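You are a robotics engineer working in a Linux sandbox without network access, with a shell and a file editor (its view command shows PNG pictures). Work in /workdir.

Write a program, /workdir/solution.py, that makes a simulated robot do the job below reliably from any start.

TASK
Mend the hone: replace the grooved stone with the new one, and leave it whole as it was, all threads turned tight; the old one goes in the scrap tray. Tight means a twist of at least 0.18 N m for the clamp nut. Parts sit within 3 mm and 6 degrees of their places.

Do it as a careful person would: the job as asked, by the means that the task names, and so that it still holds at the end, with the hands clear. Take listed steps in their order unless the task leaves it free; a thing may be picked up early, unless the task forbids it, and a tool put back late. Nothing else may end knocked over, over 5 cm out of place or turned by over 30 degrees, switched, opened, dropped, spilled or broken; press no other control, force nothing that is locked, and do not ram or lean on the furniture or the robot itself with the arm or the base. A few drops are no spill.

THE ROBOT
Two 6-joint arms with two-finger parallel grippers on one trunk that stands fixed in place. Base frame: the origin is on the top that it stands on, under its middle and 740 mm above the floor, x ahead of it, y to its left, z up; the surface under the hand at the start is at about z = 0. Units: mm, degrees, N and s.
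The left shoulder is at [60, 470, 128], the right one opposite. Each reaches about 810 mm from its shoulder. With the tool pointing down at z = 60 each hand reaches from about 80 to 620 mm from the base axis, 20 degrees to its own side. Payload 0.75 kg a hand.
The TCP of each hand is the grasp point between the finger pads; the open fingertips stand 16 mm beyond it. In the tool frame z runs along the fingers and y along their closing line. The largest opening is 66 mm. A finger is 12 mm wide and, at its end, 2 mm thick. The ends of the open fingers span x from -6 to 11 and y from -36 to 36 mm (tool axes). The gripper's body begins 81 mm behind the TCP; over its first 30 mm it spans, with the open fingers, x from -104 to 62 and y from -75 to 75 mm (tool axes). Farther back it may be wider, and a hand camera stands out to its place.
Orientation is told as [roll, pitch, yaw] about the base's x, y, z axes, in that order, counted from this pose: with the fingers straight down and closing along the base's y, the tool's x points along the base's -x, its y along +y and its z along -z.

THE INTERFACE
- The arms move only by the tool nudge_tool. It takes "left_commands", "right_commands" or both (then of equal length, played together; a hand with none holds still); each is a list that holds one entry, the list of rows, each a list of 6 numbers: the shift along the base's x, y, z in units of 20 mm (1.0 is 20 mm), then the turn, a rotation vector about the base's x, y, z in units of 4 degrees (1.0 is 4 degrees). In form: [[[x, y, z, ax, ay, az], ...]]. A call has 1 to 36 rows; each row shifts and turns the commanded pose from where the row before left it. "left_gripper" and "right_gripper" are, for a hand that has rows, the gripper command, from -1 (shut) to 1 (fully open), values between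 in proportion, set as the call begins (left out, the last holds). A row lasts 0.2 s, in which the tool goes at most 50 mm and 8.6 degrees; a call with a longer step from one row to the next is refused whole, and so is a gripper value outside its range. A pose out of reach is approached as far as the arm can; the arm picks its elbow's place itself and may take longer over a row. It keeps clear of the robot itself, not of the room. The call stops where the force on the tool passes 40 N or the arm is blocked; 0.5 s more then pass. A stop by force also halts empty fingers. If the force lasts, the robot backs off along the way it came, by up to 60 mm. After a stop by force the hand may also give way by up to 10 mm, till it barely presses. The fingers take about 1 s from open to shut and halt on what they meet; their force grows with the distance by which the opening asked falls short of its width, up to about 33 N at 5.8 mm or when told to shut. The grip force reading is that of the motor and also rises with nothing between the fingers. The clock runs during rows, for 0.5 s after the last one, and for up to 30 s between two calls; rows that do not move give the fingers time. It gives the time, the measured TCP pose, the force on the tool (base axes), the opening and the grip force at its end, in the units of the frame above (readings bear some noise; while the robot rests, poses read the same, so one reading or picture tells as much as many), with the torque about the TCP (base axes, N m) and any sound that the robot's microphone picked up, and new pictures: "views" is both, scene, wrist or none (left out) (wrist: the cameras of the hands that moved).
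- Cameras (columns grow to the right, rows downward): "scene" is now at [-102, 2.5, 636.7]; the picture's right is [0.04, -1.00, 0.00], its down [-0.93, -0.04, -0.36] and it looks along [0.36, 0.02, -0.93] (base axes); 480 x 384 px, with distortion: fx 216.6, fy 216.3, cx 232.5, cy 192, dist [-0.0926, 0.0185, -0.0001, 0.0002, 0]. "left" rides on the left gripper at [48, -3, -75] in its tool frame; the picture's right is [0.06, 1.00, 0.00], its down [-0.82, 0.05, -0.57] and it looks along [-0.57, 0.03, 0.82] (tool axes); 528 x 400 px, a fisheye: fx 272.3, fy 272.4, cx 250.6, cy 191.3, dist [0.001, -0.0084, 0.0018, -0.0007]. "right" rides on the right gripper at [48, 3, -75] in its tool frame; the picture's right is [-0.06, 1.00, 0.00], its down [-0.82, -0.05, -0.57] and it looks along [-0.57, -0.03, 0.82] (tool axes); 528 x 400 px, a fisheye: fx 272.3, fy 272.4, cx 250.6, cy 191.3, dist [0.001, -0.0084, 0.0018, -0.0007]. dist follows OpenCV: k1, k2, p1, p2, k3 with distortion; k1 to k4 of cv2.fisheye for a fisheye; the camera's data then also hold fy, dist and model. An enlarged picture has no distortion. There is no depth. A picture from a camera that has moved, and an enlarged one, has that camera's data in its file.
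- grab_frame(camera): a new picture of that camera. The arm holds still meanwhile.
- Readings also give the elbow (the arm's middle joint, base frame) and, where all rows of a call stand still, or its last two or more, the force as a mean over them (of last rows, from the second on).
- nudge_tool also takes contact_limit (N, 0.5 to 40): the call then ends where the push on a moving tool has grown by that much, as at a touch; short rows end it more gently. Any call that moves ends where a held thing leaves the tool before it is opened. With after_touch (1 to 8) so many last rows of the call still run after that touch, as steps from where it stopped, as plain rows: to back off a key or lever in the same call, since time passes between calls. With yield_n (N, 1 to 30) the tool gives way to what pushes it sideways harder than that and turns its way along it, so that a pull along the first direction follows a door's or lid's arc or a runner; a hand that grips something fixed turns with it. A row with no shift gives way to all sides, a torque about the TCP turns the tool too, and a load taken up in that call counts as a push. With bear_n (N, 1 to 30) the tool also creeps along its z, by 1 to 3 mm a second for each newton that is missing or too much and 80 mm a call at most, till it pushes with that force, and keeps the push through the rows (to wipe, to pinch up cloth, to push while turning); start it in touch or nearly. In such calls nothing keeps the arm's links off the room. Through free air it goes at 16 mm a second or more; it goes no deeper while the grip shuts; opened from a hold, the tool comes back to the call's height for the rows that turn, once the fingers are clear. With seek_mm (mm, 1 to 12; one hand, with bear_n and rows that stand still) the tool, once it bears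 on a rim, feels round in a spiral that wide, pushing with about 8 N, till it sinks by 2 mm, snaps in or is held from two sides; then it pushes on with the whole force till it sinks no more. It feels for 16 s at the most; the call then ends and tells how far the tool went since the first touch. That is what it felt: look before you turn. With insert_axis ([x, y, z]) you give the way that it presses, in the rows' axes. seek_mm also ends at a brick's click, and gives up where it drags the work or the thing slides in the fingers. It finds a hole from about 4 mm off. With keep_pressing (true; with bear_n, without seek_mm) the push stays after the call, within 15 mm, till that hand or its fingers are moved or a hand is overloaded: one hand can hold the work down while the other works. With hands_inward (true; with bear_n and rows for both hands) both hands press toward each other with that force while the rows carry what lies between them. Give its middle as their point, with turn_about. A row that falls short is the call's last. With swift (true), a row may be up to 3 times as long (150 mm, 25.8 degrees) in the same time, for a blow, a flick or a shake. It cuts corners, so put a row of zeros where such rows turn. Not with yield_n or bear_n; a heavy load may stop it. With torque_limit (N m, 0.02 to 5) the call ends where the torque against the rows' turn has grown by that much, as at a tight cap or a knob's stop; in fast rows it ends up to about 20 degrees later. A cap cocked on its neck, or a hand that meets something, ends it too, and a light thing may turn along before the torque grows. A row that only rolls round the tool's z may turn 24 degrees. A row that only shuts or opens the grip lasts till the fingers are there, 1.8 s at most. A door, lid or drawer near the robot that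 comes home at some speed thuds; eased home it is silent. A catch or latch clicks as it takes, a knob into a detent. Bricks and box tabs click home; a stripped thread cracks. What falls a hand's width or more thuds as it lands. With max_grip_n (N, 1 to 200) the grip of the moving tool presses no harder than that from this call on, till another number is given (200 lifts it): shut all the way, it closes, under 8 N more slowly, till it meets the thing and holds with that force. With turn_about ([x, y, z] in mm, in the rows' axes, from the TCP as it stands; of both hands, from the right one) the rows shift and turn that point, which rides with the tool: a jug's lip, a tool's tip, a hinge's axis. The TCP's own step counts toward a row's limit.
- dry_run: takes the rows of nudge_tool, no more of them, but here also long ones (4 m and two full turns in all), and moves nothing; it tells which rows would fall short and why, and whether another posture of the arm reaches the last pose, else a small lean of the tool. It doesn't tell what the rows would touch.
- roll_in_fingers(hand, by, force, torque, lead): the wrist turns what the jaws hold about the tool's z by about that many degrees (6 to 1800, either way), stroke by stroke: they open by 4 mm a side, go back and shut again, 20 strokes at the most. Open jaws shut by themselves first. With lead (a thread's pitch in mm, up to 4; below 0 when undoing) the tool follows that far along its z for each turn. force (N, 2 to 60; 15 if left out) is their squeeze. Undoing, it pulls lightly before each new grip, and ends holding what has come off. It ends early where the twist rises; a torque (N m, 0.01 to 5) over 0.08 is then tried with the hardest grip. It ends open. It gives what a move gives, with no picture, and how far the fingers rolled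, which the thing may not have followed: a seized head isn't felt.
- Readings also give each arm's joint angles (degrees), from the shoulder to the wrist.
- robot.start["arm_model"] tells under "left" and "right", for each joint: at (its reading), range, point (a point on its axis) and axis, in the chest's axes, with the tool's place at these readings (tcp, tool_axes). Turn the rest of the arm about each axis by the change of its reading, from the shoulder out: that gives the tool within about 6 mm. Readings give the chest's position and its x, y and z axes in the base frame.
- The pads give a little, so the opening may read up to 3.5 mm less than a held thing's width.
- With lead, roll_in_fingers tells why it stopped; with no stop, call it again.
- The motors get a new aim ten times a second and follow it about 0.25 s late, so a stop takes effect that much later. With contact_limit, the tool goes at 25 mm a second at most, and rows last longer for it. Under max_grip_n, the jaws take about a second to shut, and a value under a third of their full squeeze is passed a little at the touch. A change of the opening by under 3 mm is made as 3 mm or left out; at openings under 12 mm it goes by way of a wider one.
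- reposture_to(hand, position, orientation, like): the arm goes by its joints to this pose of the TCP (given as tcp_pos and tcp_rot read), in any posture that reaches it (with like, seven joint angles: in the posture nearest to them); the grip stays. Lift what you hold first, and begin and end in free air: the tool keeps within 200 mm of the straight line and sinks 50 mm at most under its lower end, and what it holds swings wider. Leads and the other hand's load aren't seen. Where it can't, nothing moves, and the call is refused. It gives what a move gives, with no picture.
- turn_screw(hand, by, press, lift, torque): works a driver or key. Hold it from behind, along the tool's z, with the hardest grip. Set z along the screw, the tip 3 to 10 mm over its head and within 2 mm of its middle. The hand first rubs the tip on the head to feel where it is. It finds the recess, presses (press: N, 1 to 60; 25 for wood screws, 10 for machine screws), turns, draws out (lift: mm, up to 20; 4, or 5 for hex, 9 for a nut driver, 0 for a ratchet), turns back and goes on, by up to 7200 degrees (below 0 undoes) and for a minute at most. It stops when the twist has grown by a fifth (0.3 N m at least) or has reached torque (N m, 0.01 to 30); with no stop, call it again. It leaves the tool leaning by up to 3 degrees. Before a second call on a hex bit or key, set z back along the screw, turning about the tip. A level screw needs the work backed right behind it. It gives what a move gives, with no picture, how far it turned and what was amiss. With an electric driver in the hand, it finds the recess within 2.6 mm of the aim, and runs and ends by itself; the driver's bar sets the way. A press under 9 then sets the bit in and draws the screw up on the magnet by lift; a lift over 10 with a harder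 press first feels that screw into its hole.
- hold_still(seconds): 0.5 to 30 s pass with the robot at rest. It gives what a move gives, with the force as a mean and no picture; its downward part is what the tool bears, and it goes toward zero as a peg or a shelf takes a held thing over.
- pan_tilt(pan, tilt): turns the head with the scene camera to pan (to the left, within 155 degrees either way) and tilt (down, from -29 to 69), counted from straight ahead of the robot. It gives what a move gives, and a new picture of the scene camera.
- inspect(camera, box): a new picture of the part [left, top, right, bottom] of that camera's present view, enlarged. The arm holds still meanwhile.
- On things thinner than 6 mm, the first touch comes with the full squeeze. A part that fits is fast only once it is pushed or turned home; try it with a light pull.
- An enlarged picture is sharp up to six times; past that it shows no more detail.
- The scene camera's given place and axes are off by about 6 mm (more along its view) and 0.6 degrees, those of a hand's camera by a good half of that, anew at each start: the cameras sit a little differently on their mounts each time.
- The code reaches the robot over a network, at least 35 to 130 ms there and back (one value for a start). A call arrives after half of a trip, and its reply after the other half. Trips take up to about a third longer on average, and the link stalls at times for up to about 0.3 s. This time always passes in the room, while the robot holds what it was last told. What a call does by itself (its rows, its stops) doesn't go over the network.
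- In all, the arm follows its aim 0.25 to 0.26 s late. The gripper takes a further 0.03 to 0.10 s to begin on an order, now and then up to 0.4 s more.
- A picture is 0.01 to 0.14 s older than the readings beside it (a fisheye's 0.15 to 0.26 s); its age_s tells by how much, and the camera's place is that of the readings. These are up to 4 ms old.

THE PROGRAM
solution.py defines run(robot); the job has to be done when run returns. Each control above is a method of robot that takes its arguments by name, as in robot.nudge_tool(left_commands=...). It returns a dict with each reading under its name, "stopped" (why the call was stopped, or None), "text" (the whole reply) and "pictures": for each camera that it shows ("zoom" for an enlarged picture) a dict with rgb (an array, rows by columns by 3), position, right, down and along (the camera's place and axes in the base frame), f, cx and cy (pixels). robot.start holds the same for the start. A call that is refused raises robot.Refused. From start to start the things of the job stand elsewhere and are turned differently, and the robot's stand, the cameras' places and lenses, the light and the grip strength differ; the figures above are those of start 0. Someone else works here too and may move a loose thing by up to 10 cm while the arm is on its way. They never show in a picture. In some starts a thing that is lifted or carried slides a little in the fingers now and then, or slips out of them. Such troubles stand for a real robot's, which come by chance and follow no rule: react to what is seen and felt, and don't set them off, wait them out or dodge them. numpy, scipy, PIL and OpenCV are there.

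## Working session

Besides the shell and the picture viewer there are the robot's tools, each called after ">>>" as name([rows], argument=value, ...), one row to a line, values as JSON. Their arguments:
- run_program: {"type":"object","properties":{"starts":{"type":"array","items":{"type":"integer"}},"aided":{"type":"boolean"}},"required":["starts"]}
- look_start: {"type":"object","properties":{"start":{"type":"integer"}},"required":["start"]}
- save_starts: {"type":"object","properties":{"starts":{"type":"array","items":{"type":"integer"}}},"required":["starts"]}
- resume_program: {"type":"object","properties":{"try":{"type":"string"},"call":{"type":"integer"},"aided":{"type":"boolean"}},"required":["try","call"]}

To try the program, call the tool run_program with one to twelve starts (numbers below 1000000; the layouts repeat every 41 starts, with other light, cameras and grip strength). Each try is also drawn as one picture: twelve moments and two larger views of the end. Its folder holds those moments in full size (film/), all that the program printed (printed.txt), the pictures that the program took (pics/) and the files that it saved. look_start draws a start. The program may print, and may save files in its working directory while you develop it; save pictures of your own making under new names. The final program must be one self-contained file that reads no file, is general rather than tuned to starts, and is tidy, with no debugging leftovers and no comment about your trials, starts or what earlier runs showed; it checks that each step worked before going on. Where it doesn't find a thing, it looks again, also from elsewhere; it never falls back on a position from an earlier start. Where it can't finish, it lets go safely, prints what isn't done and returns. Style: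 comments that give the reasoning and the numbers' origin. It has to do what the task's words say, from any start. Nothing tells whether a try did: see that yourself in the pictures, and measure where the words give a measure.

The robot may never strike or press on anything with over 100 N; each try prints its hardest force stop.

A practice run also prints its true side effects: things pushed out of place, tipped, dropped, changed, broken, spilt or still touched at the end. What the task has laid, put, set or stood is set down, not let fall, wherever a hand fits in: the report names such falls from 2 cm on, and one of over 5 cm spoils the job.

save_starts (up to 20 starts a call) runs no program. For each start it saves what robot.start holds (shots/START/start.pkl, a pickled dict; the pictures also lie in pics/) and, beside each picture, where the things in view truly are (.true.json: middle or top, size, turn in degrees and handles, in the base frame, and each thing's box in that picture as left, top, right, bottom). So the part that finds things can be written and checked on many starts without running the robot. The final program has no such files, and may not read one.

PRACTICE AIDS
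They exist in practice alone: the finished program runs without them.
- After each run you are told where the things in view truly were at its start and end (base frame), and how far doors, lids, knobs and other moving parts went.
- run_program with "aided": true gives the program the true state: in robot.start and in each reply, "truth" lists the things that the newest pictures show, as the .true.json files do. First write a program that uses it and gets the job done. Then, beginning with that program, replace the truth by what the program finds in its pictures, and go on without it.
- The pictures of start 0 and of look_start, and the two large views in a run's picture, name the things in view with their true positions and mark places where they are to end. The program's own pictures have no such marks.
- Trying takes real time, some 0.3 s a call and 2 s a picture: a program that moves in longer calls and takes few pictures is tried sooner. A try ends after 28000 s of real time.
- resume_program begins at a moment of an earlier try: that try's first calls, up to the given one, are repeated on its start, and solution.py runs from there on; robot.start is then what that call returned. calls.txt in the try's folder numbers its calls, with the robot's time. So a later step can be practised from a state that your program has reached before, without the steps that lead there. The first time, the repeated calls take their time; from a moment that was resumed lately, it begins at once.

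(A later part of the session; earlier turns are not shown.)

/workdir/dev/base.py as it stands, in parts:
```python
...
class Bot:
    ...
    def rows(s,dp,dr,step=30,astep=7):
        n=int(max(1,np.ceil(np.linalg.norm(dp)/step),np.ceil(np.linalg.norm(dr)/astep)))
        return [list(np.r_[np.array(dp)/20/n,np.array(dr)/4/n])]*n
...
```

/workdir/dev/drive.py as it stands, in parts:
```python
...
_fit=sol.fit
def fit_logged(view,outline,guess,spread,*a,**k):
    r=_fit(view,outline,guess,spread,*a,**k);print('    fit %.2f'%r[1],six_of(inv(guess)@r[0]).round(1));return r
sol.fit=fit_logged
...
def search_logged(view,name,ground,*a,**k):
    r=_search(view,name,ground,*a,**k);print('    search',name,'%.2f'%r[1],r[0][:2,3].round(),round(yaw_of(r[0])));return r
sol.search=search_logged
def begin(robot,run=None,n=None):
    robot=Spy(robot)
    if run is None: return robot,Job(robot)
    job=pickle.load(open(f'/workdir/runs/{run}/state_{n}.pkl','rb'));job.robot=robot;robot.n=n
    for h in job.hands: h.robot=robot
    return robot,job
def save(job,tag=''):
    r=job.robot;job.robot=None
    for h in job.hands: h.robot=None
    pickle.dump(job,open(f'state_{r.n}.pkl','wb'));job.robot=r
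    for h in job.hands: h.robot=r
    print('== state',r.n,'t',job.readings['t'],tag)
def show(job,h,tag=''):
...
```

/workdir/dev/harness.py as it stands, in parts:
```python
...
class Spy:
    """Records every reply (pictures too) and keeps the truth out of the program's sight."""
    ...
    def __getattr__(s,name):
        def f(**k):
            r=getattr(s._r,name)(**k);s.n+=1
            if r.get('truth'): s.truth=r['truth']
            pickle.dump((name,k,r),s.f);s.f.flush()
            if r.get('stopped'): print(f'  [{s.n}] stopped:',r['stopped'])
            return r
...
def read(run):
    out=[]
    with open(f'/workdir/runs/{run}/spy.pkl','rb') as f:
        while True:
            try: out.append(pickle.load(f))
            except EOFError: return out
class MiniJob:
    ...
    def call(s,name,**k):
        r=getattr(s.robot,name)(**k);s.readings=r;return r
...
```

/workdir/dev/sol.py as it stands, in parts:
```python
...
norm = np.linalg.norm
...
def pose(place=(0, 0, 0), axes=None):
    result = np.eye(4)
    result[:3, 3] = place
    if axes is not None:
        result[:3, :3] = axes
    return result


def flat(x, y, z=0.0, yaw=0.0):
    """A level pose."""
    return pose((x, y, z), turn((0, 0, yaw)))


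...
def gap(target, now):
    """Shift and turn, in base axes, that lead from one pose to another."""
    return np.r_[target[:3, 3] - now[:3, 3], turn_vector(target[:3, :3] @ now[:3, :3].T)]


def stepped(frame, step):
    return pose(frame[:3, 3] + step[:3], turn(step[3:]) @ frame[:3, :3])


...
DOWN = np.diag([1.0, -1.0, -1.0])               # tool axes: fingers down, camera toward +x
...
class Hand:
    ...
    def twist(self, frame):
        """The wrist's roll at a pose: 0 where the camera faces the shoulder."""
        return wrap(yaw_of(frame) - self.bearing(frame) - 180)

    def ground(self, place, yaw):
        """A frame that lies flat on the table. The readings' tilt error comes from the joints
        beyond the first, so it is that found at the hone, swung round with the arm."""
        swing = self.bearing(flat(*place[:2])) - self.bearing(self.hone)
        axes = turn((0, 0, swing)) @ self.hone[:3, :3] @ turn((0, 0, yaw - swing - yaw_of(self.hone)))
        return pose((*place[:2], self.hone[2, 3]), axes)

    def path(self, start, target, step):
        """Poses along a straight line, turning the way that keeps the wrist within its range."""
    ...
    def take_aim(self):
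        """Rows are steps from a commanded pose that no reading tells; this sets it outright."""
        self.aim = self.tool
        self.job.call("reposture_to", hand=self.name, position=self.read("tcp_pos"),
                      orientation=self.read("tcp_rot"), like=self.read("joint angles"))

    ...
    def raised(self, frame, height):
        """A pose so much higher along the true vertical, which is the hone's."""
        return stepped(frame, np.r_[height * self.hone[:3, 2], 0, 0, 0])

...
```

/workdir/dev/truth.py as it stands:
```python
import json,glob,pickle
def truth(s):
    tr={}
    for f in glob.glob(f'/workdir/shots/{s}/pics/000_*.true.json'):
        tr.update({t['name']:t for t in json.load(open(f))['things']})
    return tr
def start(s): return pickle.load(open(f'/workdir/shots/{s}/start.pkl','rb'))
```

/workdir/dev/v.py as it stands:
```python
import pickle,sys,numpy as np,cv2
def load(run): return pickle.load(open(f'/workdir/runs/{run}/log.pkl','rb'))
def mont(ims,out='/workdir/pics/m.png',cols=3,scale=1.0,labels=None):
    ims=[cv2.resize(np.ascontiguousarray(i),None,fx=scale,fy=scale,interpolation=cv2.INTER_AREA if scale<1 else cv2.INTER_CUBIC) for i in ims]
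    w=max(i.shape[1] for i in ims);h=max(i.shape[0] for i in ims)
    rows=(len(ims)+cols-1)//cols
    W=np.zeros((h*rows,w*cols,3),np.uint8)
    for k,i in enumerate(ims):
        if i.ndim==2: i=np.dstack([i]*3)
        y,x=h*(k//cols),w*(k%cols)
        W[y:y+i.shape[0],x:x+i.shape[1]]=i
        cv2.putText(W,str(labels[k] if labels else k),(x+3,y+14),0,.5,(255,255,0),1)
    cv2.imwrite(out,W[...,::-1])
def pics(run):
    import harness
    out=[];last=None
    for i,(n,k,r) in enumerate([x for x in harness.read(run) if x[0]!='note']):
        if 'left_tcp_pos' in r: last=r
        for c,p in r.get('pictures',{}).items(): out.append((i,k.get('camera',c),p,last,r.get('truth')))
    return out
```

View /workdir/pics/m.png

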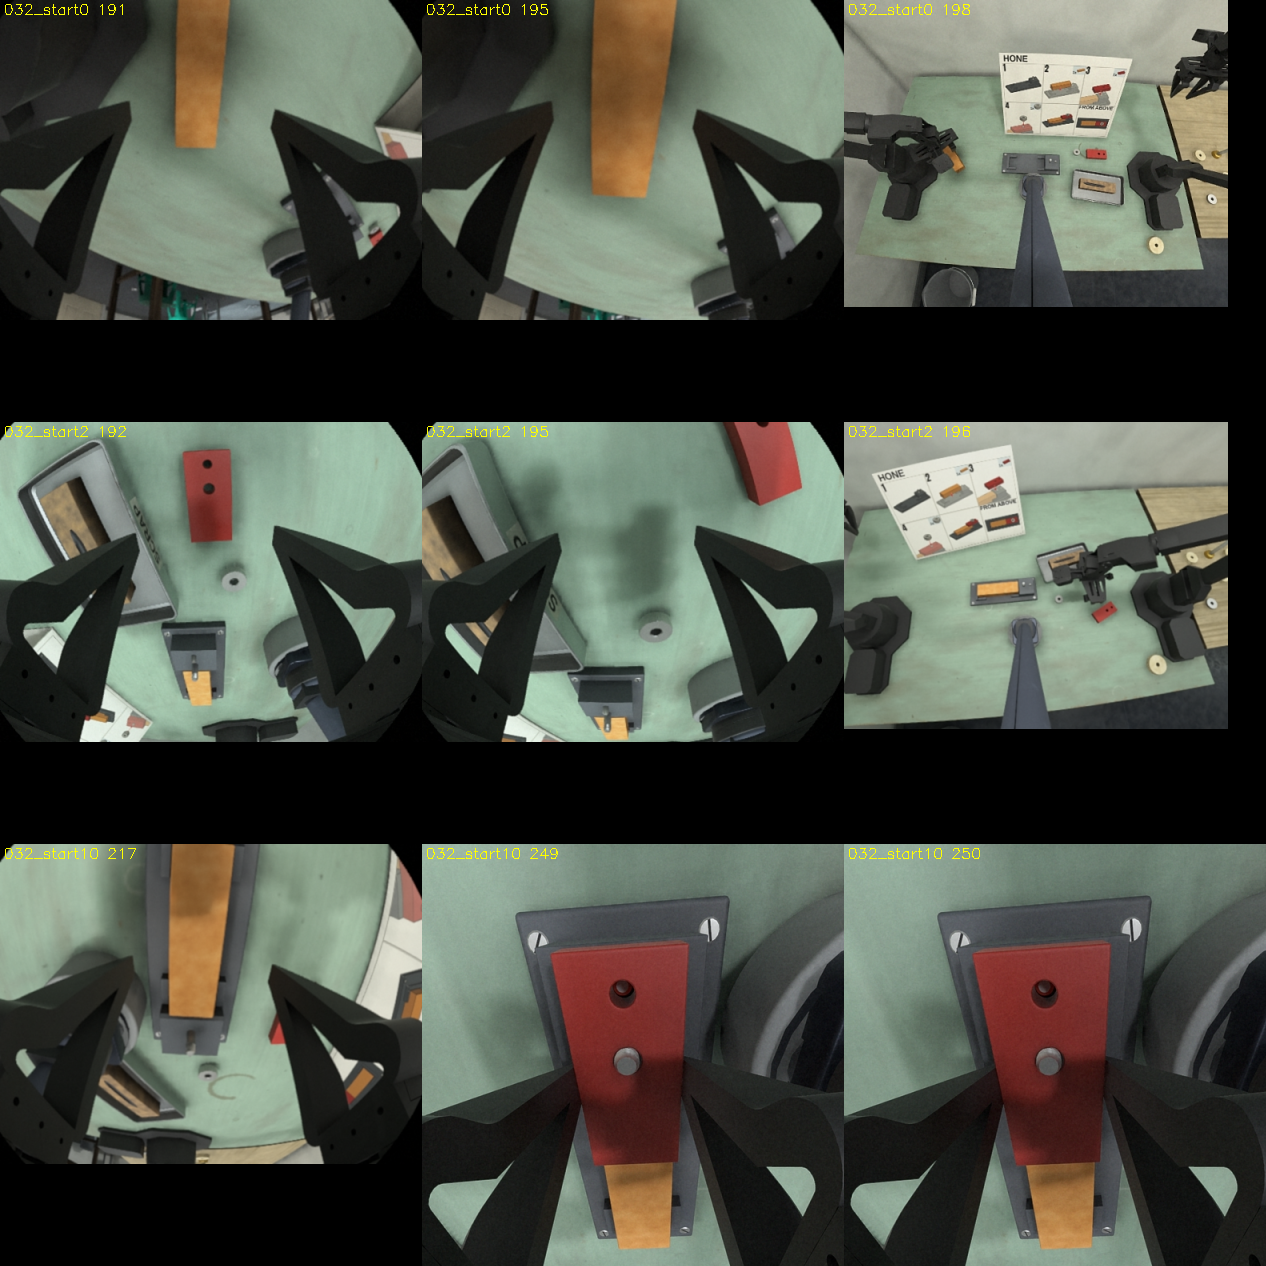

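```bash
cd /workdir; python3 - <<'E'
import sys; sys.path.insert(0,'/workdir/dev')
from harness import *
from v import *
R=[x for x in read('032_start8') if x[0]!='note']
last=None
for i,(n,k,r) in enumerate(R):
    for t in r.get('truth') or []:
        if 'leaflet' in t['name']:
            c=(t['centre'],t['yaw'])
            if c!=last: print(i,n,c)
            else: seen=i
            last=c
print([(i,n,k.get('camera'),any('leaflet' in t['name'] for t in r.get('truth') or [])) for i,(n,k,r) in enumerate(R) if r.get('pictures')])
ims=[];L=[]
for run,a,b in (('032_start2',134,150),('032_start10',156,175),('032_start8',156,172)):
    for p in pics(run):
        if a<=p[0]<=b and p[1]!='scene': ims.append(p[2]['rgb']);L.append(f'{run} {p[0]}')
mont(ims,cols=3,scale=.8,labels=L)
E
```

```text
0 start ([341.0, 73.0, 133.0], -97.0)
112 nudge_tool ([356.0, 72.0, 133.0], -93.0)
114 nudge_tool ([367.0, 71.0, 133.0], -90.0)
115 nudge_tool ([368.0, 71.0, 133.0], -90.0)
116 nudge_tool ([370.0, 71.0, 133.0], -90.0)
118 nudge_tool ([371.0, 71.0, 133.0], -90.0)
119 nudge_tool ([372.0, 71.0, 133.0], -89.0)
[(0, 'start', None, True), (7, 'grab_frame', 'scene', True), (9, 'grab_frame', 'left', True), (10, 'grab_frame', 'left', True), (12, 'grab_frame', 'left', True), (14, 'grab_frame', 'left', True), (16, 'grab_frame', 'left', True), (19, 'grab_frame', 'right', True), (20, 'grab_frame', 'right', True), (22, 'grab_frame', 'right', True), (24, 'grab_frame', 'right', True), (111, 'grab_frame', 'scene', True), (113, 'inspect', 'right', True), (126, 'grab_frame', 'right', True), (136, 'inspect', 'right', True), (137, 'grab_frame', 'scene', True), (139, 'inspect', 'right', True), (152, 'grab_frame', 'right', True), (158, 'grab_frame', 'right', True), (159, 'grab_frame', 'scene', True), (161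, 'grab_frame', 'right', True), (182, 'grab_frame', 'left', True), (185, 'grab_frame', 'left', True), (190, 'grab_frame', 'left', True), (194, 'grab_frame', 'left', True)]
```

View /workdir/pics/m.png

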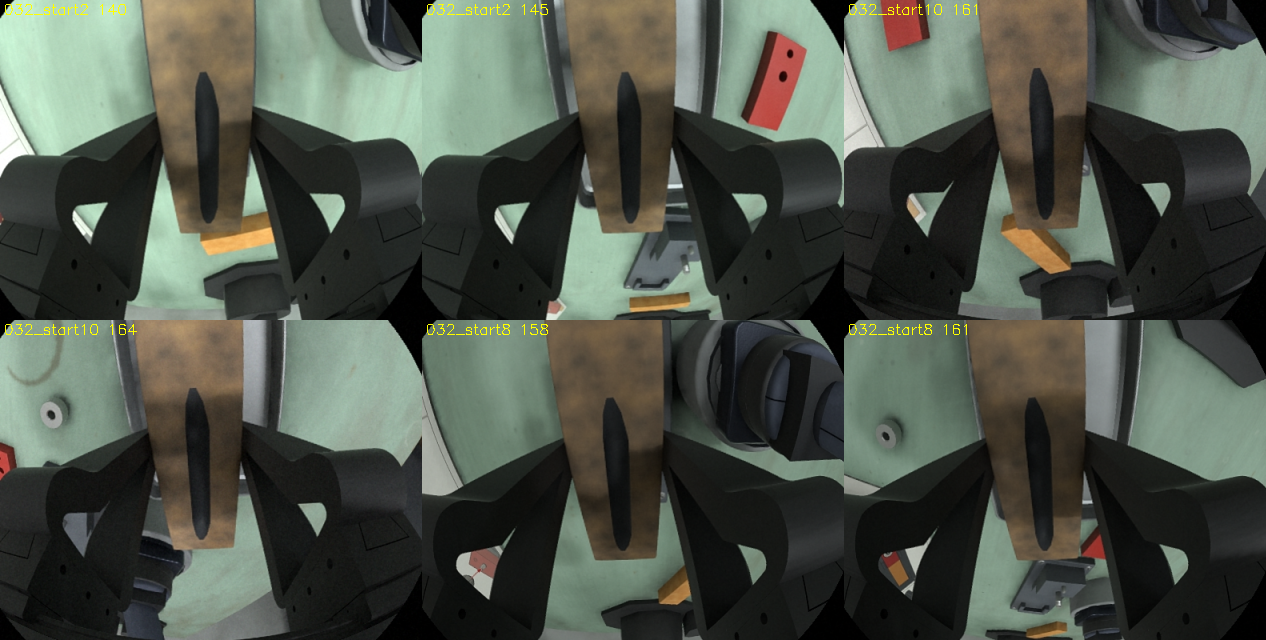

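View /workdir/runs/032_start8/film.png

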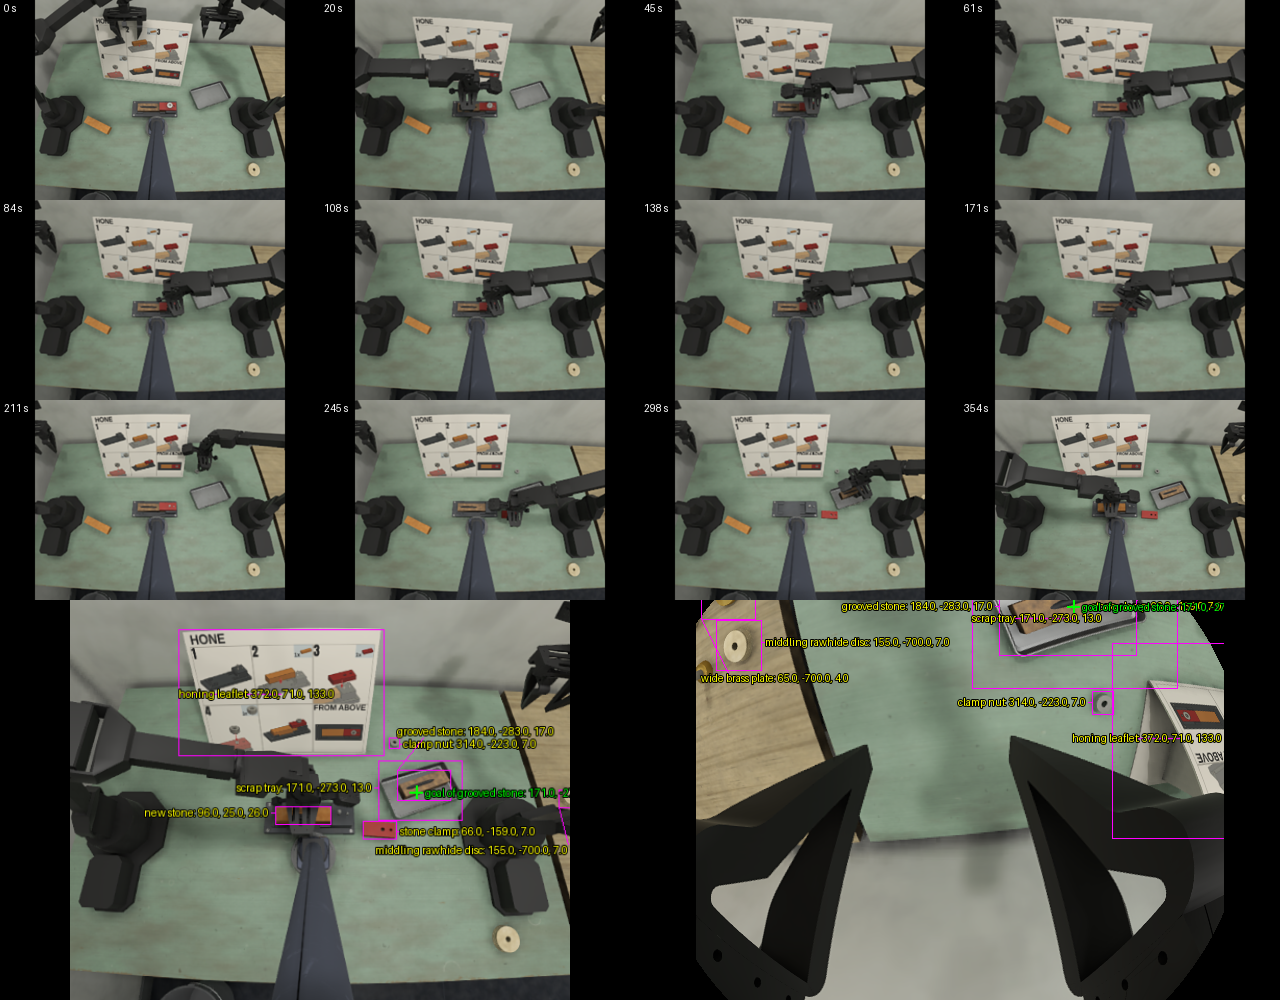

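```bash
cd /workdir; python3 - <<'E'
p='dev/drive.py';s=open(p).read()
s=s.replace("def fit_logged","LOG=open('log.txt','w') if 'runs' not in __import__('os').listdir('.') else sys.stdout\nSPY=[None]\ndef log(*a): print(SPY[0] and SPY[0].n,*a,file=LOG,flush=True)\ndef fit_logged")
s=s.replace("print('    fit","log('    fit").replace("print('    search","log('    search")
s=s.replace("    robot=Spy(robot)\n","    robot=Spy(robot);SPY[0]=robot\n")
s=s.replace("    print('== state',r.n,'t',job.readings['t'],tag)","    log('== state',r.n,'t',job.readings['t'],tag)")
s+="sol.log=log\n"
open(p,'w').write(s)
p='dev/harness.py';s=open(p).read()
s=s.replace("if r.get('stopped'): print(","if r.get('stopped') and 'sank and' not in r['stopped'] and 'torque grew' not in r['stopped']: print(")
open(p,'w').write(s)
E
cat > solution.py <<'E'
import sys; sys.path.insert(0,'/workdir/dev')
from drive import *; from drive import _fit
def run(robot):
    robot,job=begin(robot,'032_start0',188); A,B=job.near,job.far
    job.call('hold_still',seconds=.5)
    def dry(target):
        ups=[B.raised(target,90),target];rows=[];before=B.aim
        for t in ups: rows.append(gap(t,before)/[20,20,20,4,4,4]);before=t
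        r=robot.dry_run(left_commands=[np.array(rows).tolist()]);return r
    st=B.ground((109,319),36)
    for yaw in (0,180):
        for dx in (-30,0,30):
            t=st@flat(dx,0,0,yaw)@pose((0,0,24),DOWN)
            r=dry(t);print(yaw,dx,round(B.twist(t)),round(norm(t[:2,3]-B.shoulder)),r['text'][:600])
    print(r.keys())
E
python3 - <<'E'
import sys; sys.path.insert(0,'/workdir/dev')
from truth import *; import numpy as np
for s in range(41):
    t=truth(s);n=t['new stone'];tr=t['scrap tray'];out=[]
    for o in (n,tr):
        c=np.array(o['centre'][:2]);sh=np.array([60,470*np.sign(c[1])]);d=sh-c
        rel=(o['yaw']-np.degrees(np.arctan2(d[1],d[0]))+90)%180-90
        out.append('(%4d,%4d) r%3d a%3d'%(*c,np.hypot(*d),rel))
    print(s,*out,sep='  ',end=' | ' if s%2==0 else '\n')
E
```

```text
0  ( 109, 317) r160 a-68  (  12,-238) r236 a-19 | 1  ( 201, 296) r223 a 38  (  56,-178) r292 a 19
2  (  91, 258) r214 a-84  ( 229,-163) r350 a 40 | 3  ( 274, 232) r320 a-27  ( 111,-247) r228 a 22
4  ( 274,-413) r221 a 11  (  50, 192) r278 a -5 | 5  ( 189, 319) r198 a-83  (  99,-198) r274 a  3
6  ( 143,-305) r184 a-76  (  34, 236) r235 a-30 | 7  ( 205, 342) r193 a-56  ( 108,-214) r260 a-19
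8  (  10, 279) r197 a -9  ( 171,-273) r226 a 47 | 9  ( 120, 276) r203 a 63  ( 147,-205) r278 a 34Traceback (most recent call last):
  File "<stdin>", line 4, in <module>
KeyError: 'scrap tray'
```

>>> resume_program(try="032_start0", call=188, aided=true)

```text
start 0: the program ran to its end; ended at 306 s after 7 calls; force stops 0; side effects: none; picture: runs/033_start0/film.png
truly, at the start (base frame, mm): new stone middle [109.0, 317.0, 13.0], turned 39.0 degrees; stone clamp middle [95.0, -51.0, 45.0], turned -90.0 degrees; clamp nut middle [95.0, -59.0, 59.0], turned -90.0 degrees; grooved stone middle [95.0, 25.0, 25.0], turned -90.0 degrees; tray top [12.0, -238.0, 4.0], turned -98.0 degrees; honing leaflet middle [316.0, -89.0, 133.0], turned -90.0 degrees; scrap tray middle [12.0, -238.0, 13.0], turned -98.0 degrees
truly, at the end (base frame, mm): new stone middle [109.0, 317.0, 13.0], turned 39.0 degrees; stone clamp middle [144.0, -247.0, 7.0], turned -92.0 degrees; clamp nut middle [148.0, -167.0, 7.0], turned 10.0 degrees; grooved stone middle [16.0, -234.0, 17.0], turned -98.0 degrees; tray top [12.0, -237.0, 4.0], turned -98.0 degrees; middling rawhide disc middle [155.0, -700.0, 7.0], turned -90.0 degrees; honing leaflet middle [316.0, -89.0, 133.0], turned -90.0 degrees; scrap tray middle [12.0, -237.0, 13.0], turned -98.0 degrees; wide brass plate middle [65.0, -700.0, 4.0], turned -90.0 degrees
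0 -30 -62 170 left hand would fall short: row 2 (row 2: the arm would meet the robot's body; short by 17.0 mm and 0.0 degrees; no clear posture reaches the last pose from here; it does with the tool turned by [12.0, 9.0, 0.0] degrees about the base axes)
0 0 -72 159 left hand would fall short: row 2 (row 2: the arm would meet the robot's body; short by 32.0 mm and 0.0 degrees; no clear posture reaches the last pose from here; it does with the tool turned by [12.0, 9.0, 0.0] degrees about the base axes)
0 30 -83 152 left hand would fall short: row 2 (row 2: the arm would meet the robot's body; short by 62.0 mm and 0.0 degrees; no clear posture reaches the last pose from here; it does with the tool turned by [24.0, 18.0, 0.0] degrees about the base axes)
180 -30 118 170 every row is in reach
180 0 108 159 left hand would fall short: row 2 (row 2: the arm would meet the robot's body; short by 35.0 mm and 0.0 degrees; no clear posture reaches the last pose from here; it does with the tool turned by [12.0, 9.0, 0.0] degrees about the base axes)
180 30 97 152 left hand would fall short: row 2 (row 2: the arm would meet the robot's body; short by 62.0 mm and 0.0 degrees; no clear posture reaches the last pose from here; it does with the tool turned by [24.0, 18.0, 0.0] degrees about the base axes)
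dict_keys(['stopped', 'text', 'left hand would fall short', 'truth', 'pictures'])
```

```bash
cd /workdir; cat > solution.py <<'E'
import sys,re; sys.path.insert(0,'/workdir/dev')
from drive import *; from drive import _fit
def run(robot):
    robot,job=begin(robot,'032_start0',188); A,B=job.near,job.far
    job.call('hold_still',seconds=.5)
    def dry(ts):
        rows=[];before=B.aim
        for t in ts:
            for p in B.path(before,t,2000)[11::12]+[t]: rows.append(gap(p,before)/[20,20,20,4,4,4]);before=p
        r=robot.dry_run(left_commands=[np.array(rows).tolist()]);m=re.findall(r'short by ([\d.]+) mm',r['text']);return float(m[-1]) if m else 0
    for z in (22,100):
      for b in (-70,-20,-110):
       for lean in (0,15):
        if (z==100 or b!=-70) and lean: continue
        out=[]
        for tw in (-160,-135,-90,-45,0,45,90,135,160):
            def at(r):
                u=np.array([np.cos(np.radians(b)),np.sin(np.radians(b)),0])
                t=flat(*(B.shoulder+r*u[:2]),z,b+180+tw)@pose(axes=DOWN)
                return stepped(t,np.r_[0,0,0,lean*np.cross([0,0,1],u)])
            out.append(round(70+dry([at(260),at(70)])))
        print(z,b,lean,out)
E
python3 - <<'E'
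import sys; sys.path.insert(0,'/workdir/dev')
from truth import *; import numpy as np
for s in range(41):
    t=truth(s);n=t['new stone'];tr=t.get('scrap tray') or t.get('tray top');out=[]
    for o in (n,tr):
        if not o: out.append(' '*22);continue
        c=np.array(o['centre'][:2]);sh=np.array([60,470*np.sign(c[1])]);d=sh-c
        rel=(o['yaw']-np.degrees(np.arctan2(d[1],d[0]))+90)%180-90
        out.append('(%4d,%4d) r%3d a%3d'%(*c,np.hypot(*d),rel))
    print('%2d'%s,*out,sep='  ',end=' | ' if s%2==0 else '\n')
E
```

```text
 0  ( 109, 317) r160 a-68  (  12,-238) r236 a-19 |  1  ( 201, 296) r223 a 38  (  56,-178) r292 a 19
 2  (  91, 258) r214 a-84  ( 229,-163) r350 a 40 |  3  ( 274, 232) r320 a-27  ( 111,-247) r228 a 22
 4  ( 274,-413) r221 a 11  (  50, 192) r278 a -5 |  5  ( 189, 319) r198 a-83  (  99,-198) r274 a  3
 6  ( 143,-305) r184 a-76  (  34, 236) r235 a-30 |  7  ( 205, 342) r193 a-56  ( 108,-214) r260 a-19
 8  (  10, 279) r197 a -9  ( 171,-273) r226 a 47 |  9  ( 120, 276) r203 a 63  ( 147,-205) r278 a 34
10  ( 112, 291) r186 a  7                         | 11  (  97, 260) r213 a 51  ( 159,-209) r279 a  7
12  ( 103, 281) r193 a 55  (  16,-213) r260 a-39 | 13  ( 154, 276) r215 a 81  ( 172,-233) r262 a -4
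14  ( 181, 287) r219 a-41  ( 176,-197) r296 a 32 | 15  ( 249, 267) r277 a-44  (  40,-200) r270 a-26
16  ( 177, 291) r213 a 48  ( 109,-252) r223 a 46 | 17  (  49, 219) r251 a-89  ( 152,-186) r298 a 19
18  ( 172, 282) r218 a-60  ( 231,-240) r286 a 54 | 19  ( 195, 309) r210 a-36  ( 215,-237) r279 a 13
20  ( 163, 260) r233 a 44  ( 205,-232) r278 a  6 | 21  ( 215, 270) r253 a-32  (  98,-166) r306 a 10
22  ( 246, 416) r193 a 19  ( 192,-216) r286 a 60 | 23  ( 164, 267) r228 a-82  (  88,-245) r226 a-22
24  ( 293, 338) r267 a 22  ( 139,-203) r278 a 34 | 25  ( 199, 336) r193 a 12  ( 111,-214) r261 a 18
26  ( 197, 304) r215 a-12  ( 160,-216) r272 a 32 | 27  ( 147,-336) r159 a-88  (  60, 236) r234 a-32
28  ( 179, 250) r250 a-43  ( 199,-231) r276 a 20 | 29  ( 221, 273) r254 a 50  (  56,-171) r299 a-11
30  ( 104, 289) r186 a-71  ( 114,-231) r245 a 34 | 31  (  31, 166) r305 a-41  ( 138,-185) r295 a  3
32  (  95, 258) r214 a-64  (  84,-251) r220 a -3 | 33  ( 113, 279) r198 a-11  ( 217,-190) r321 a 38
34  (  -3, 203) r274 a-16  ( 206,-232) r279 a 51 | 35  (  20, 231) r242 a 69  ( 209,-215) r295 a 59
36  ( 244, 138) r379 a -5  (  75,-218) r252 a 18 | 37  ( 147, 311) r181 a 43  ( 172,-220) r273 a 45
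38  ( 159, 203) r284 a 57  (  27,-189) r282 a  3 | 39  ( 228, 293) r244 a 61  ( 115,-182) r293 a 11
40  ( 180, 177) r316 a -3  ( 180,-239) r260 a 11 | 
```

>>> resume_program(try="032_start0", call=188, aided=true)

```text
start 0: the program ran to its end; ended at 310 s after 64 calls; force stops 0; side effects: none; picture: runs/034_start0/film.png
truly, at the start (base frame, mm): new stone middle [109.0, 317.0, 13.0], turned 39.0 degrees; stone clamp middle [95.0, -51.0, 45.0], turned -90.0 degrees; clamp nut middle [95.0, -59.0, 59.0], turned -90.0 degrees; grooved stone middle [95.0, 25.0, 25.0], turned -90.0 degrees; tray top [12.0, -238.0, 4.0], turned -98.0 degrees; honing leaflet middle [316.0, -89.0, 133.0], turned -90.0 degrees; scrap tray middle [12.0, -238.0, 13.0], turned -98.0 degrees
truly, at the end (base frame, mm): new stone middle [109.0, 317.0, 13.0], turned 39.0 degrees; stone clamp middle [144.0, -247.0, 7.0], turned -92.0 degrees; clamp nut middle [148.0, -167.0, 7.0], turned 10.0 degrees; grooved stone middle [16.0, -234.0, 17.0], turned -98.0 degrees; tray top [12.0, -237.0, 4.0], turned -98.0 degrees; middling rawhide disc middle [155.0, -700.0, 7.0], turned -90.0 degrees; honing leaflet middle [316.0, -89.0, 133.0], turned -90.0 degrees; scrap tray middle [12.0, -237.0, 13.0], turned -98.0 degrees; wide brass plate middle [65.0, -700.0, 4.0], turned -90.0 degrees
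22 -70 0 [158, 171, 171, 164, 137, 171, 169, 164, 153]
22 -70 15 [138, 156, 157, 149, 123, 157, 157, 149, 132]
22 -20 0 [156, 169, 175, 177, 138, 169, 177, 175, 155]
22 -110 0 [158, 172, 177, 174, 134, 172, 177, 174, 154]
100 -70 0 [124, 137, 142, 134, 119, 141, 141, 131, 117]
100 -20 0 [115, 134, 148, 149, 123, 141, 151, 140, 128]
100 -110 0 [124, 138, 153, 146, 120, 144, 152, 142, 125]
```

```bash
cd /workdir; cat > solution.py <<'E'
import sys,re; sys.path.insert(0,'/workdir/dev')
from drive import *; from drive import _fit
def run(robot):
    robot,job=begin(robot,'032_start10',218); A,B=job.near,job.far
    job.readings=robot.start
    def p(t): print(t,A.read('tcp_pos'),A.read('tcp_rot'),A.read('ft_force'),A.read('joint angles'))
    p('start')
    job.call('hold_still',seconds=1);p('hold')
    job.call('nudge_tool',right_commands=[[[0]*6]*4]);p('zero rows')
    for i in range(4):
        job.call('nudge_tool',right_commands=[[[0,0,.15,0,0,0]]+[[0]*6]*3]);p('up 3')
    job.call('nudge_tool',right_commands=[[[0]*6]*3],bear_n=10,seek_mm=3);p('seek');print(job.readings['stopped'])
    job.call('nudge_tool',right_commands=[[[0]*6]*3],bear_n=10,seek_mm=2);p('seek');print(job.readings['stopped'])
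    job.call('nudge_tool',right_commands=[[[0]*6]*4]);p('zero rows')
    for i in range(4):
        job.call('nudge_tool',right_commands=[[[0,0,.15,0,0,0]]+[[0]*6]*3]);p('up 3')
    job.call('nudge_tool',right_commands=[[[0,0,.75,0,0,0]]*3+[[0]*6]*3]);p('up 45')
    before=A.tool;A.take_aim();p('take aim');
    for i in range(3): A.take_aim();p('take aim')
    print(A.sag,A.stiction)
E
```

```text
(no output)
```

>>> resume_program(try="032_start10", call=246, aided=true)

```text
start 10: the program ran to its end; ended at 467 s after 18 calls; force stops 0; side effects: hn clamp is still touched; picture: runs/035_start10/film.png
truly, at the start (base frame, mm): new stone middle [112.0, 291.0, 13.0], turned 114.0 degrees; stone clamp middle [95.0, -1.0, 45.0], turned -90.0 degrees; clamp nut middle [95.0, -9.0, 59.0], turned -90.0 degrees; grooved stone middle [95.0, 75.0, 25.0], turned -90.0 degrees; tray top [6.0, -175.0, 4.0], turned -64.0 degrees; middling rawhide disc middle [155.0, -650.0, 7.0], turned -90.0 degrees; honing leaflet middle [381.0, 36.0, 133.0], turned -84.0 degrees; wide brass plate middle [65.0, -650.0, 4.0], turned -90.0 degrees
truly, at the end (base frame, mm): new stone middle [95.0, 75.0, 25.0], turned 90.0 degrees; stone clamp middle [81.0, -12.0, 69.0], turned -90.0 degrees; clamp nut middle [121.0, -114.0, 7.0], turned -62.0 degrees; grooved stone middle [6.0, -169.0, 17.0], turned -64.0 degrees; tray top [6.0, -175.0, 4.0], turned -64.0 degrees; scrap tray middle [6.0, -175.0, 13.0], turned -64.0 degrees; honing leaflet middle [381.0, 36.0, 133.0], turned -84.0 degrees
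start [94.1, 1.0, 58.0] [1.2, -1.8, 88.9] [0.2, -1.3, -0.3] [85.3, 26.7, 0.0, 85.2, 1.4, 66.5, -4.2]
hold [94.1, 1.0, 58.0] [1.2, -1.8, 88.9] [0.9, -0.2, -1.8] [85.3, 26.7, 0.0, 85.1, 1.4, 66.5, -4.2]
zero rows [94.1, 1.0, 58.0] [1.2, -1.7, 88.9] [0.2, -0.9, -1.7] [85.3, 26.7, 0.0, 85.1, 1.4, 66.6, -4.2]
up 3 [94.2, 1.0, 59.2] [1.2, -1.6, 88.9] [-0.5, -0.6, -1.7] [85.3, 26.7, 0.0, 84.9, 1.4, 67.0, -4.3]
up 3 [94.1, 1.2, 60.4] [1.2, -1.5, 88.9] [0.9, 0.0, -2.4] [85.3, 26.7, 0.0, 84.6, 1.4, 67.3, -4.3]
up 3 [94.1, 1.1, 62.1] [1.3, -1.3, 89.0] [0.5, 1.2, -3.2] [85.3, 26.7, 0.0, 84.3, 1.5, 67.8, -4.3]
up 3 [94.2, 1.2, 63.7] [1.3, -1.2, 89.0] [-0.5, 0.7, -3.1] [85.3, 26.7, 0.0, 84.0, 1.5, 68.2, -4.3]
seek [94.0, 0.8, 58.0] [0.8, -2.8, 88.6] [4.3, 2.2, 5.4] [85.4, 26.0, 0.0, 86.3, 1.1, 65.0, -3.6]
None
seek [94.3, 0.7, 57.9] [0.7, -2.9, 88.0] [4.1, 3.0, 5.5] [85.5, 25.9, 0.0, 86.5, 0.9, 64.7, -3.0]
None
zero rows [94.3, 0.7, 57.9] [0.6, -2.9, 87.9] [3.8, 3.4, 5.6] [85.5, 25.9, 0.0, 86.5, 0.8, 64.7, -2.8]
up 3 [94.3, 0.7, 57.9] [0.7, -2.7, 87.9] [4.3, 5.9, 1.2] [85.5, 26.0, 0.0, 86.3, 0.9, 65.0, -2.8]
up 3 [94.3, 0.7, 58.0] [0.7, -2.6, 88.0] [5.9, 8.3, -4.3] [85.5, 26.1, 0.0, 86.2, 0.9, 65.2, -2.9]
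up 3 [94.5, 0.7, 58.9] [0.7, -2.4, 88.0] [4.5, 9.8, -5.4] [85.5, 26.1, 0.0, 85.9, 0.9, 65.6, -2.9]
up 3 [94.2, 0.6, 59.9] [0.7, -2.3, 88.0] [4.9, 11.2, -6.3] [85.5, 26.2, 0.0, 85.7, 0.9, 66.0, -3.0]
up 45 [79.9, -6.8, 90.5] [1.5, 0.9, 88.6] [0.0, -0.1, -3.4] [86.9, 24.7, 0.0, 81.9, 1.5, 74.4, -2.1]
take aim [80.1, -7.4, 87.4] [1.5, 1.4, 88.6] [0.4, 0.4, -0.3] [86.9, 25.0, 0.0, 81.9, 1.5, 74.5, -2.1]
take aim [80.0, -8.6, 82.6] [1.5, 2.0, 88.6] [-0.1, -2.4, -1.1] [86.9, 25.5, 0.0, 82.1, 1.5, 74.5, -2.1]
take aim [80.0, -9.5, 81.2] [1.5, 2.2, 88.6] [-0.1, 0.9, 4.9] [86.9, 25.7, 0.0, 82.2, 1.5, 74.5, -2.1]
take aim [80.0, -9.5, 81.2] [1.5, 2.2, 88.6] [0.0, 1.8, 10.0] [86.9, 25.7, 0.0, 82.2, 1.5, 74.5, -2.1]
[ 0.94 -0.04 -1.09 -0.15 -0.1   1.36] [0.14 0.78 0.3  0.19 0.19 0.19]
```

```bash
cd /workdir; cat > /tmp/a.py <<'E'
import sys,glob,re; sys.path.insert(0,'/workdir/dev')
from sol import *; from harness import *
for s in (10,3,8,5,6):
    for f in sorted(glob.glob(f'runs/032_start{s}/state_*.pkl'),key=lambda f:int(re.findall(r'\d+',f)[-1])):
        j=pickle.load(open(f,'rb'))
        print(s,re.findall(r'\d+',f)[-1].rjust(3),'A',j.near.sag,j.near.stiction[:3],'B',j.far.sag,j.far.stiction[:3])
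E
python3 /tmp/a.py
```

```text
10  24 A [-0.07 -0.91 -0.62 -0.03 -0.03  0.08] [0.17 0.82 0.44] B [ 0.5  -0.18 -0.75 -0.04 -0.09  0.65] [0.12 0.48 0.49]
10 115 A [-0.06 -0.6  -0.86  0.1   0.08  0.21] [0.17 0.88 0.33] B [ 0.5  -0.18 -0.75 -0.04 -0.09  0.65] [0.12 0.48 0.49]
10 129 A [ 0.01 -0.63 -0.71 -0.04  0.09  0.4 ] [0.17 0.77 0.35] B [ 0.5  -0.18 -0.75 -0.04 -0.09  0.65] [0.12 0.48 0.49]
10 151 A [ 0.07 -1.17 -0.55  0.01  0.    0.25] [0.14 0.8  0.4 ] B [ 0.5  -0.18 -0.75 -0.04 -0.09  0.65] [0.12 0.48 0.49]
10 183 A [ 0.94 -0.04 -1.09 -0.15 -0.1   1.36] [0.14 0.78 0.3 ] B [ 0.5  -0.18 -0.75 -0.04 -0.09  0.65] [0.12 0.48 0.49]
10 218 A [ 0.94 -0.04 -1.09 -0.15 -0.1   1.36] [0.14 0.78 0.3 ] B [-0.51 -0.29 -0.9   0.13  0.09 -0.32] [0.13 0.73 0.23]
10 250 A [-0.06 -0.8  -1.38 -0.04  0.41  0.41] [0.16 0.95 0.47] B [-0.51 -0.29 -0.9   0.13  0.09 -0.32] [0.13 0.73 0.23]
3  24 A [-0.12 -0.93 -0.7   0.07  0.18 -0.27] [0.13 0.86 0.61] B [ 0.01 -0.27 -0.92  0.04 -0.09  0.03] [0.12 0.83 0.33]
3 114 A [-0.03 -1.07 -0.39  0.15  0.07 -0.03] [0.15 0.92 0.26] B [ 0.01 -0.27 -0.92  0.04 -0.09  0.03] [0.12 0.83 0.33]
3 128 A [ 0.09 -1.1  -0.56  0.    0.01  0.14] [0.1  0.95 0.21] B [ 0.01 -0.27 -0.92  0.04 -0.09  0.03] [0.12 0.83 0.33]
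3 148 A [-0.   -0.74 -0.8   0.09  0.16 -0.17] [0.06 0.95 0.19] B [ 0.01 -0.27 -0.92  0.04 -0.09  0.03] [0.12 0.83 0.33]
3 157 A [-0.02 -0.99 -1.41  0.12  0.47  0.05] [0.15 1.01 0.55] B [ 0.01 -0.27 -0.92  0.04 -0.09  0.03] [0.12 0.83 0.33]
8  24 A [-0.05 -0.57 -0.63  0.17 -0.08 -0.22] [0.12 0.6  0.37] B [-0.01 -0.34 -0.66  0.05 -0.06 -0.05] [0.14 0.55 0.29]
8 110 A [-0.06 -1.03 -0.43  0.06  0.07 -0.13] [0.15 0.73 0.28] B [-0.01 -0.34 -0.66  0.05 -0.06 -0.05] [0.14 0.55 0.29]
8 124 A [-0.06 -0.77 -0.23 -0.13 -0.09  0.39] [0.13 0.8  0.34] B [-0.01 -0.34 -0.66  0.05 -0.06 -0.05] [0.14 0.55 0.29]
8 150 A [ 0.08 -0.83 -0.41  0.07  0.02  0.12] [0.12 0.62 0.45] B [-0.01 -0.34 -0.66  0.05 -0.06 -0.05] [0.14 0.55 0.29]
8 180 A [-0.26 -0.01 -0.88  0.05 -0.23 -0.11] [0.06 0.56 0.35] B [-0.01 -0.34 -0.66  0.05 -0.06 -0.05] [0.14 0.55 0.29]
5  24 A [-0.02 -0.87 -0.58  0.13  0.03 -0.13] [0.1  0.58 0.38] B [ 0.15 -0.29 -0.77 -0.08 -0.2   0.23] [0.16 0.54 0.36]
5  87 A [ 0.03 -1.13 -0.38  0.01 -0.1   0.09] [0.17 0.83 0.38] B [ 0.15 -0.29 -0.77 -0.08 -0.2   0.23] [0.16 0.54 0.36]
5 102 A [ 0.03 -1.27 -0.46  0.13  0.04  0.1 ] [0.14 0.74 0.38] B [ 0.15 -0.29 -0.77 -0.08 -0.2   0.23] [0.16 0.54 0.36]
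5 125 A [ 0.02 -0.86 -0.44  0.08  0.09  0.01] [0.17 0.75 0.42] B [ 0.15 -0.29 -0.77 -0.08 -0.2   0.23] [0.16 0.54 0.36]
5 154 A [-0.13  0.01 -0.92  0.03 -0.15 -0.17] [0.17 0.83 0.28] B [ 0.15 -0.29 -0.77 -0.08 -0.2   0.23] [0.16 0.54 0.36]
5 189 A [-0.13  0.01 -0.92  0.03 -0.15 -0.17] [0.17 0.83 0.28] B [ 0.15 -0.31 -0.73 -0.1  -0.15  0.2 ] [0.13 0.69 0.37]
5 222 A [-0.05 -1.26 -0.28  0.01 -0.03 -0.22] [0.15 0.87 0.2 ] B [ 0.15 -0.31 -0.73 -0.1  -0.15  0.2 ] [0.13 0.69 0.37]
5 258 A [-0.05 -1.21 -0.08  0.07 -0.15 -0.  ] [0.15 0.86 0.34] B [ 0.15 -0.31 -0.73 -0.1  -0.15  0.2 ] [0.13 0.69 0.37]
5 311 A [ 0.04 -0.84 -0.48  0.02  0.09 -0.49] [0.18 0.87 0.32] B [ 0.15 -0.31 -0.73 -0.1  -0.15  0.2 ] [0.13 0.69 0.37]
5 367 A [-0.13 -0.32 -0.56 -0.07 -0.25 -0.17] [0.18 0.93 0.35] B [ 0.15 -0.31 -0.73 -0.1  -0.15  0.2 ] [0.13 0.69 0.37]
6  24 A [ 0.07 -0.77 -0.36 -0.   -0.11  0.18] [0.11 0.55 0.38] B [-0.13 -0.51 -0.52  0.06  0.12  0.04] [0.15 0.53 0.34]
6 132 A [ 0.15 -0.99 -0.37 -0.06 -0.04 -0.08] [0.16 0.81 0.42] B [-0.13 -0.51 -0.52  0.06  0.12  0.04] [0.15 0.53 0.34]
6 146 A [ 0.17 -0.98 -0.51 -0.07 -0.02 -0.02] [0.16 0.76 0.45] B [-0.13 -0.51 -0.52  0.06  0.12  0.04] [0.15 0.53 0.34]
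6 170 A [ 0.11 -0.54 -0.62  0.08  0.29 -0.11] [0.15 0.68 0.4 ] B [-0.13 -0.51 -0.52  0.06  0.12  0.04] [0.15 0.53 0.34]
6 201 A [ 0.15 -0.15 -0.98  0.18  0.15 -0.06] [0.14 0.73 0.51] B [-0.13 -0.51 -0.52  0.06  0.12  0.04] [0.15 0.53 0.34]
6 233 A [ 0.15 -0.15 -0.98  0.18  0.15 -0.06] [0.14 0.73 0.51] B [-0.33 -0.28 -0.7  -0.05 -0.19 -0.37] [0.16 0.79 0.29]
6 267 A [ 0.04 -1.16 -0.25  0.21 -0.02 -0.19] [0.11 0.81 0.4 ] B [-0.33 -0.28 -0.7  -0.05 -0.19 -0.37] [0.16 0.79 0.29]
6 304 A [-0.07 -0.82 -0.65  0.06  0.14 -0.  ] [0.12 0.81 0.39] B [-0.33 -0.28 -0.7  -0.05 -0.19 -0.37] [0.16 0.79 0.29]
6 378 A [ 0.03 -0.63 -0.9  -0.11  0.12 -0.43] [0.14 0.76 0.57] B [-0.33 -0.28 -0.7  -0.05 -0.19 -0.37] [0.16 0.79 0.29]
6 429 A [-0.39 -0.49 -0.6   0.   -0.11 -0.36] [0.15 0.6  0.32] B [-0.33 -0.28 -0.7  -0.05 -0.19 -0.37] [0.16 0.79 0.29]
```

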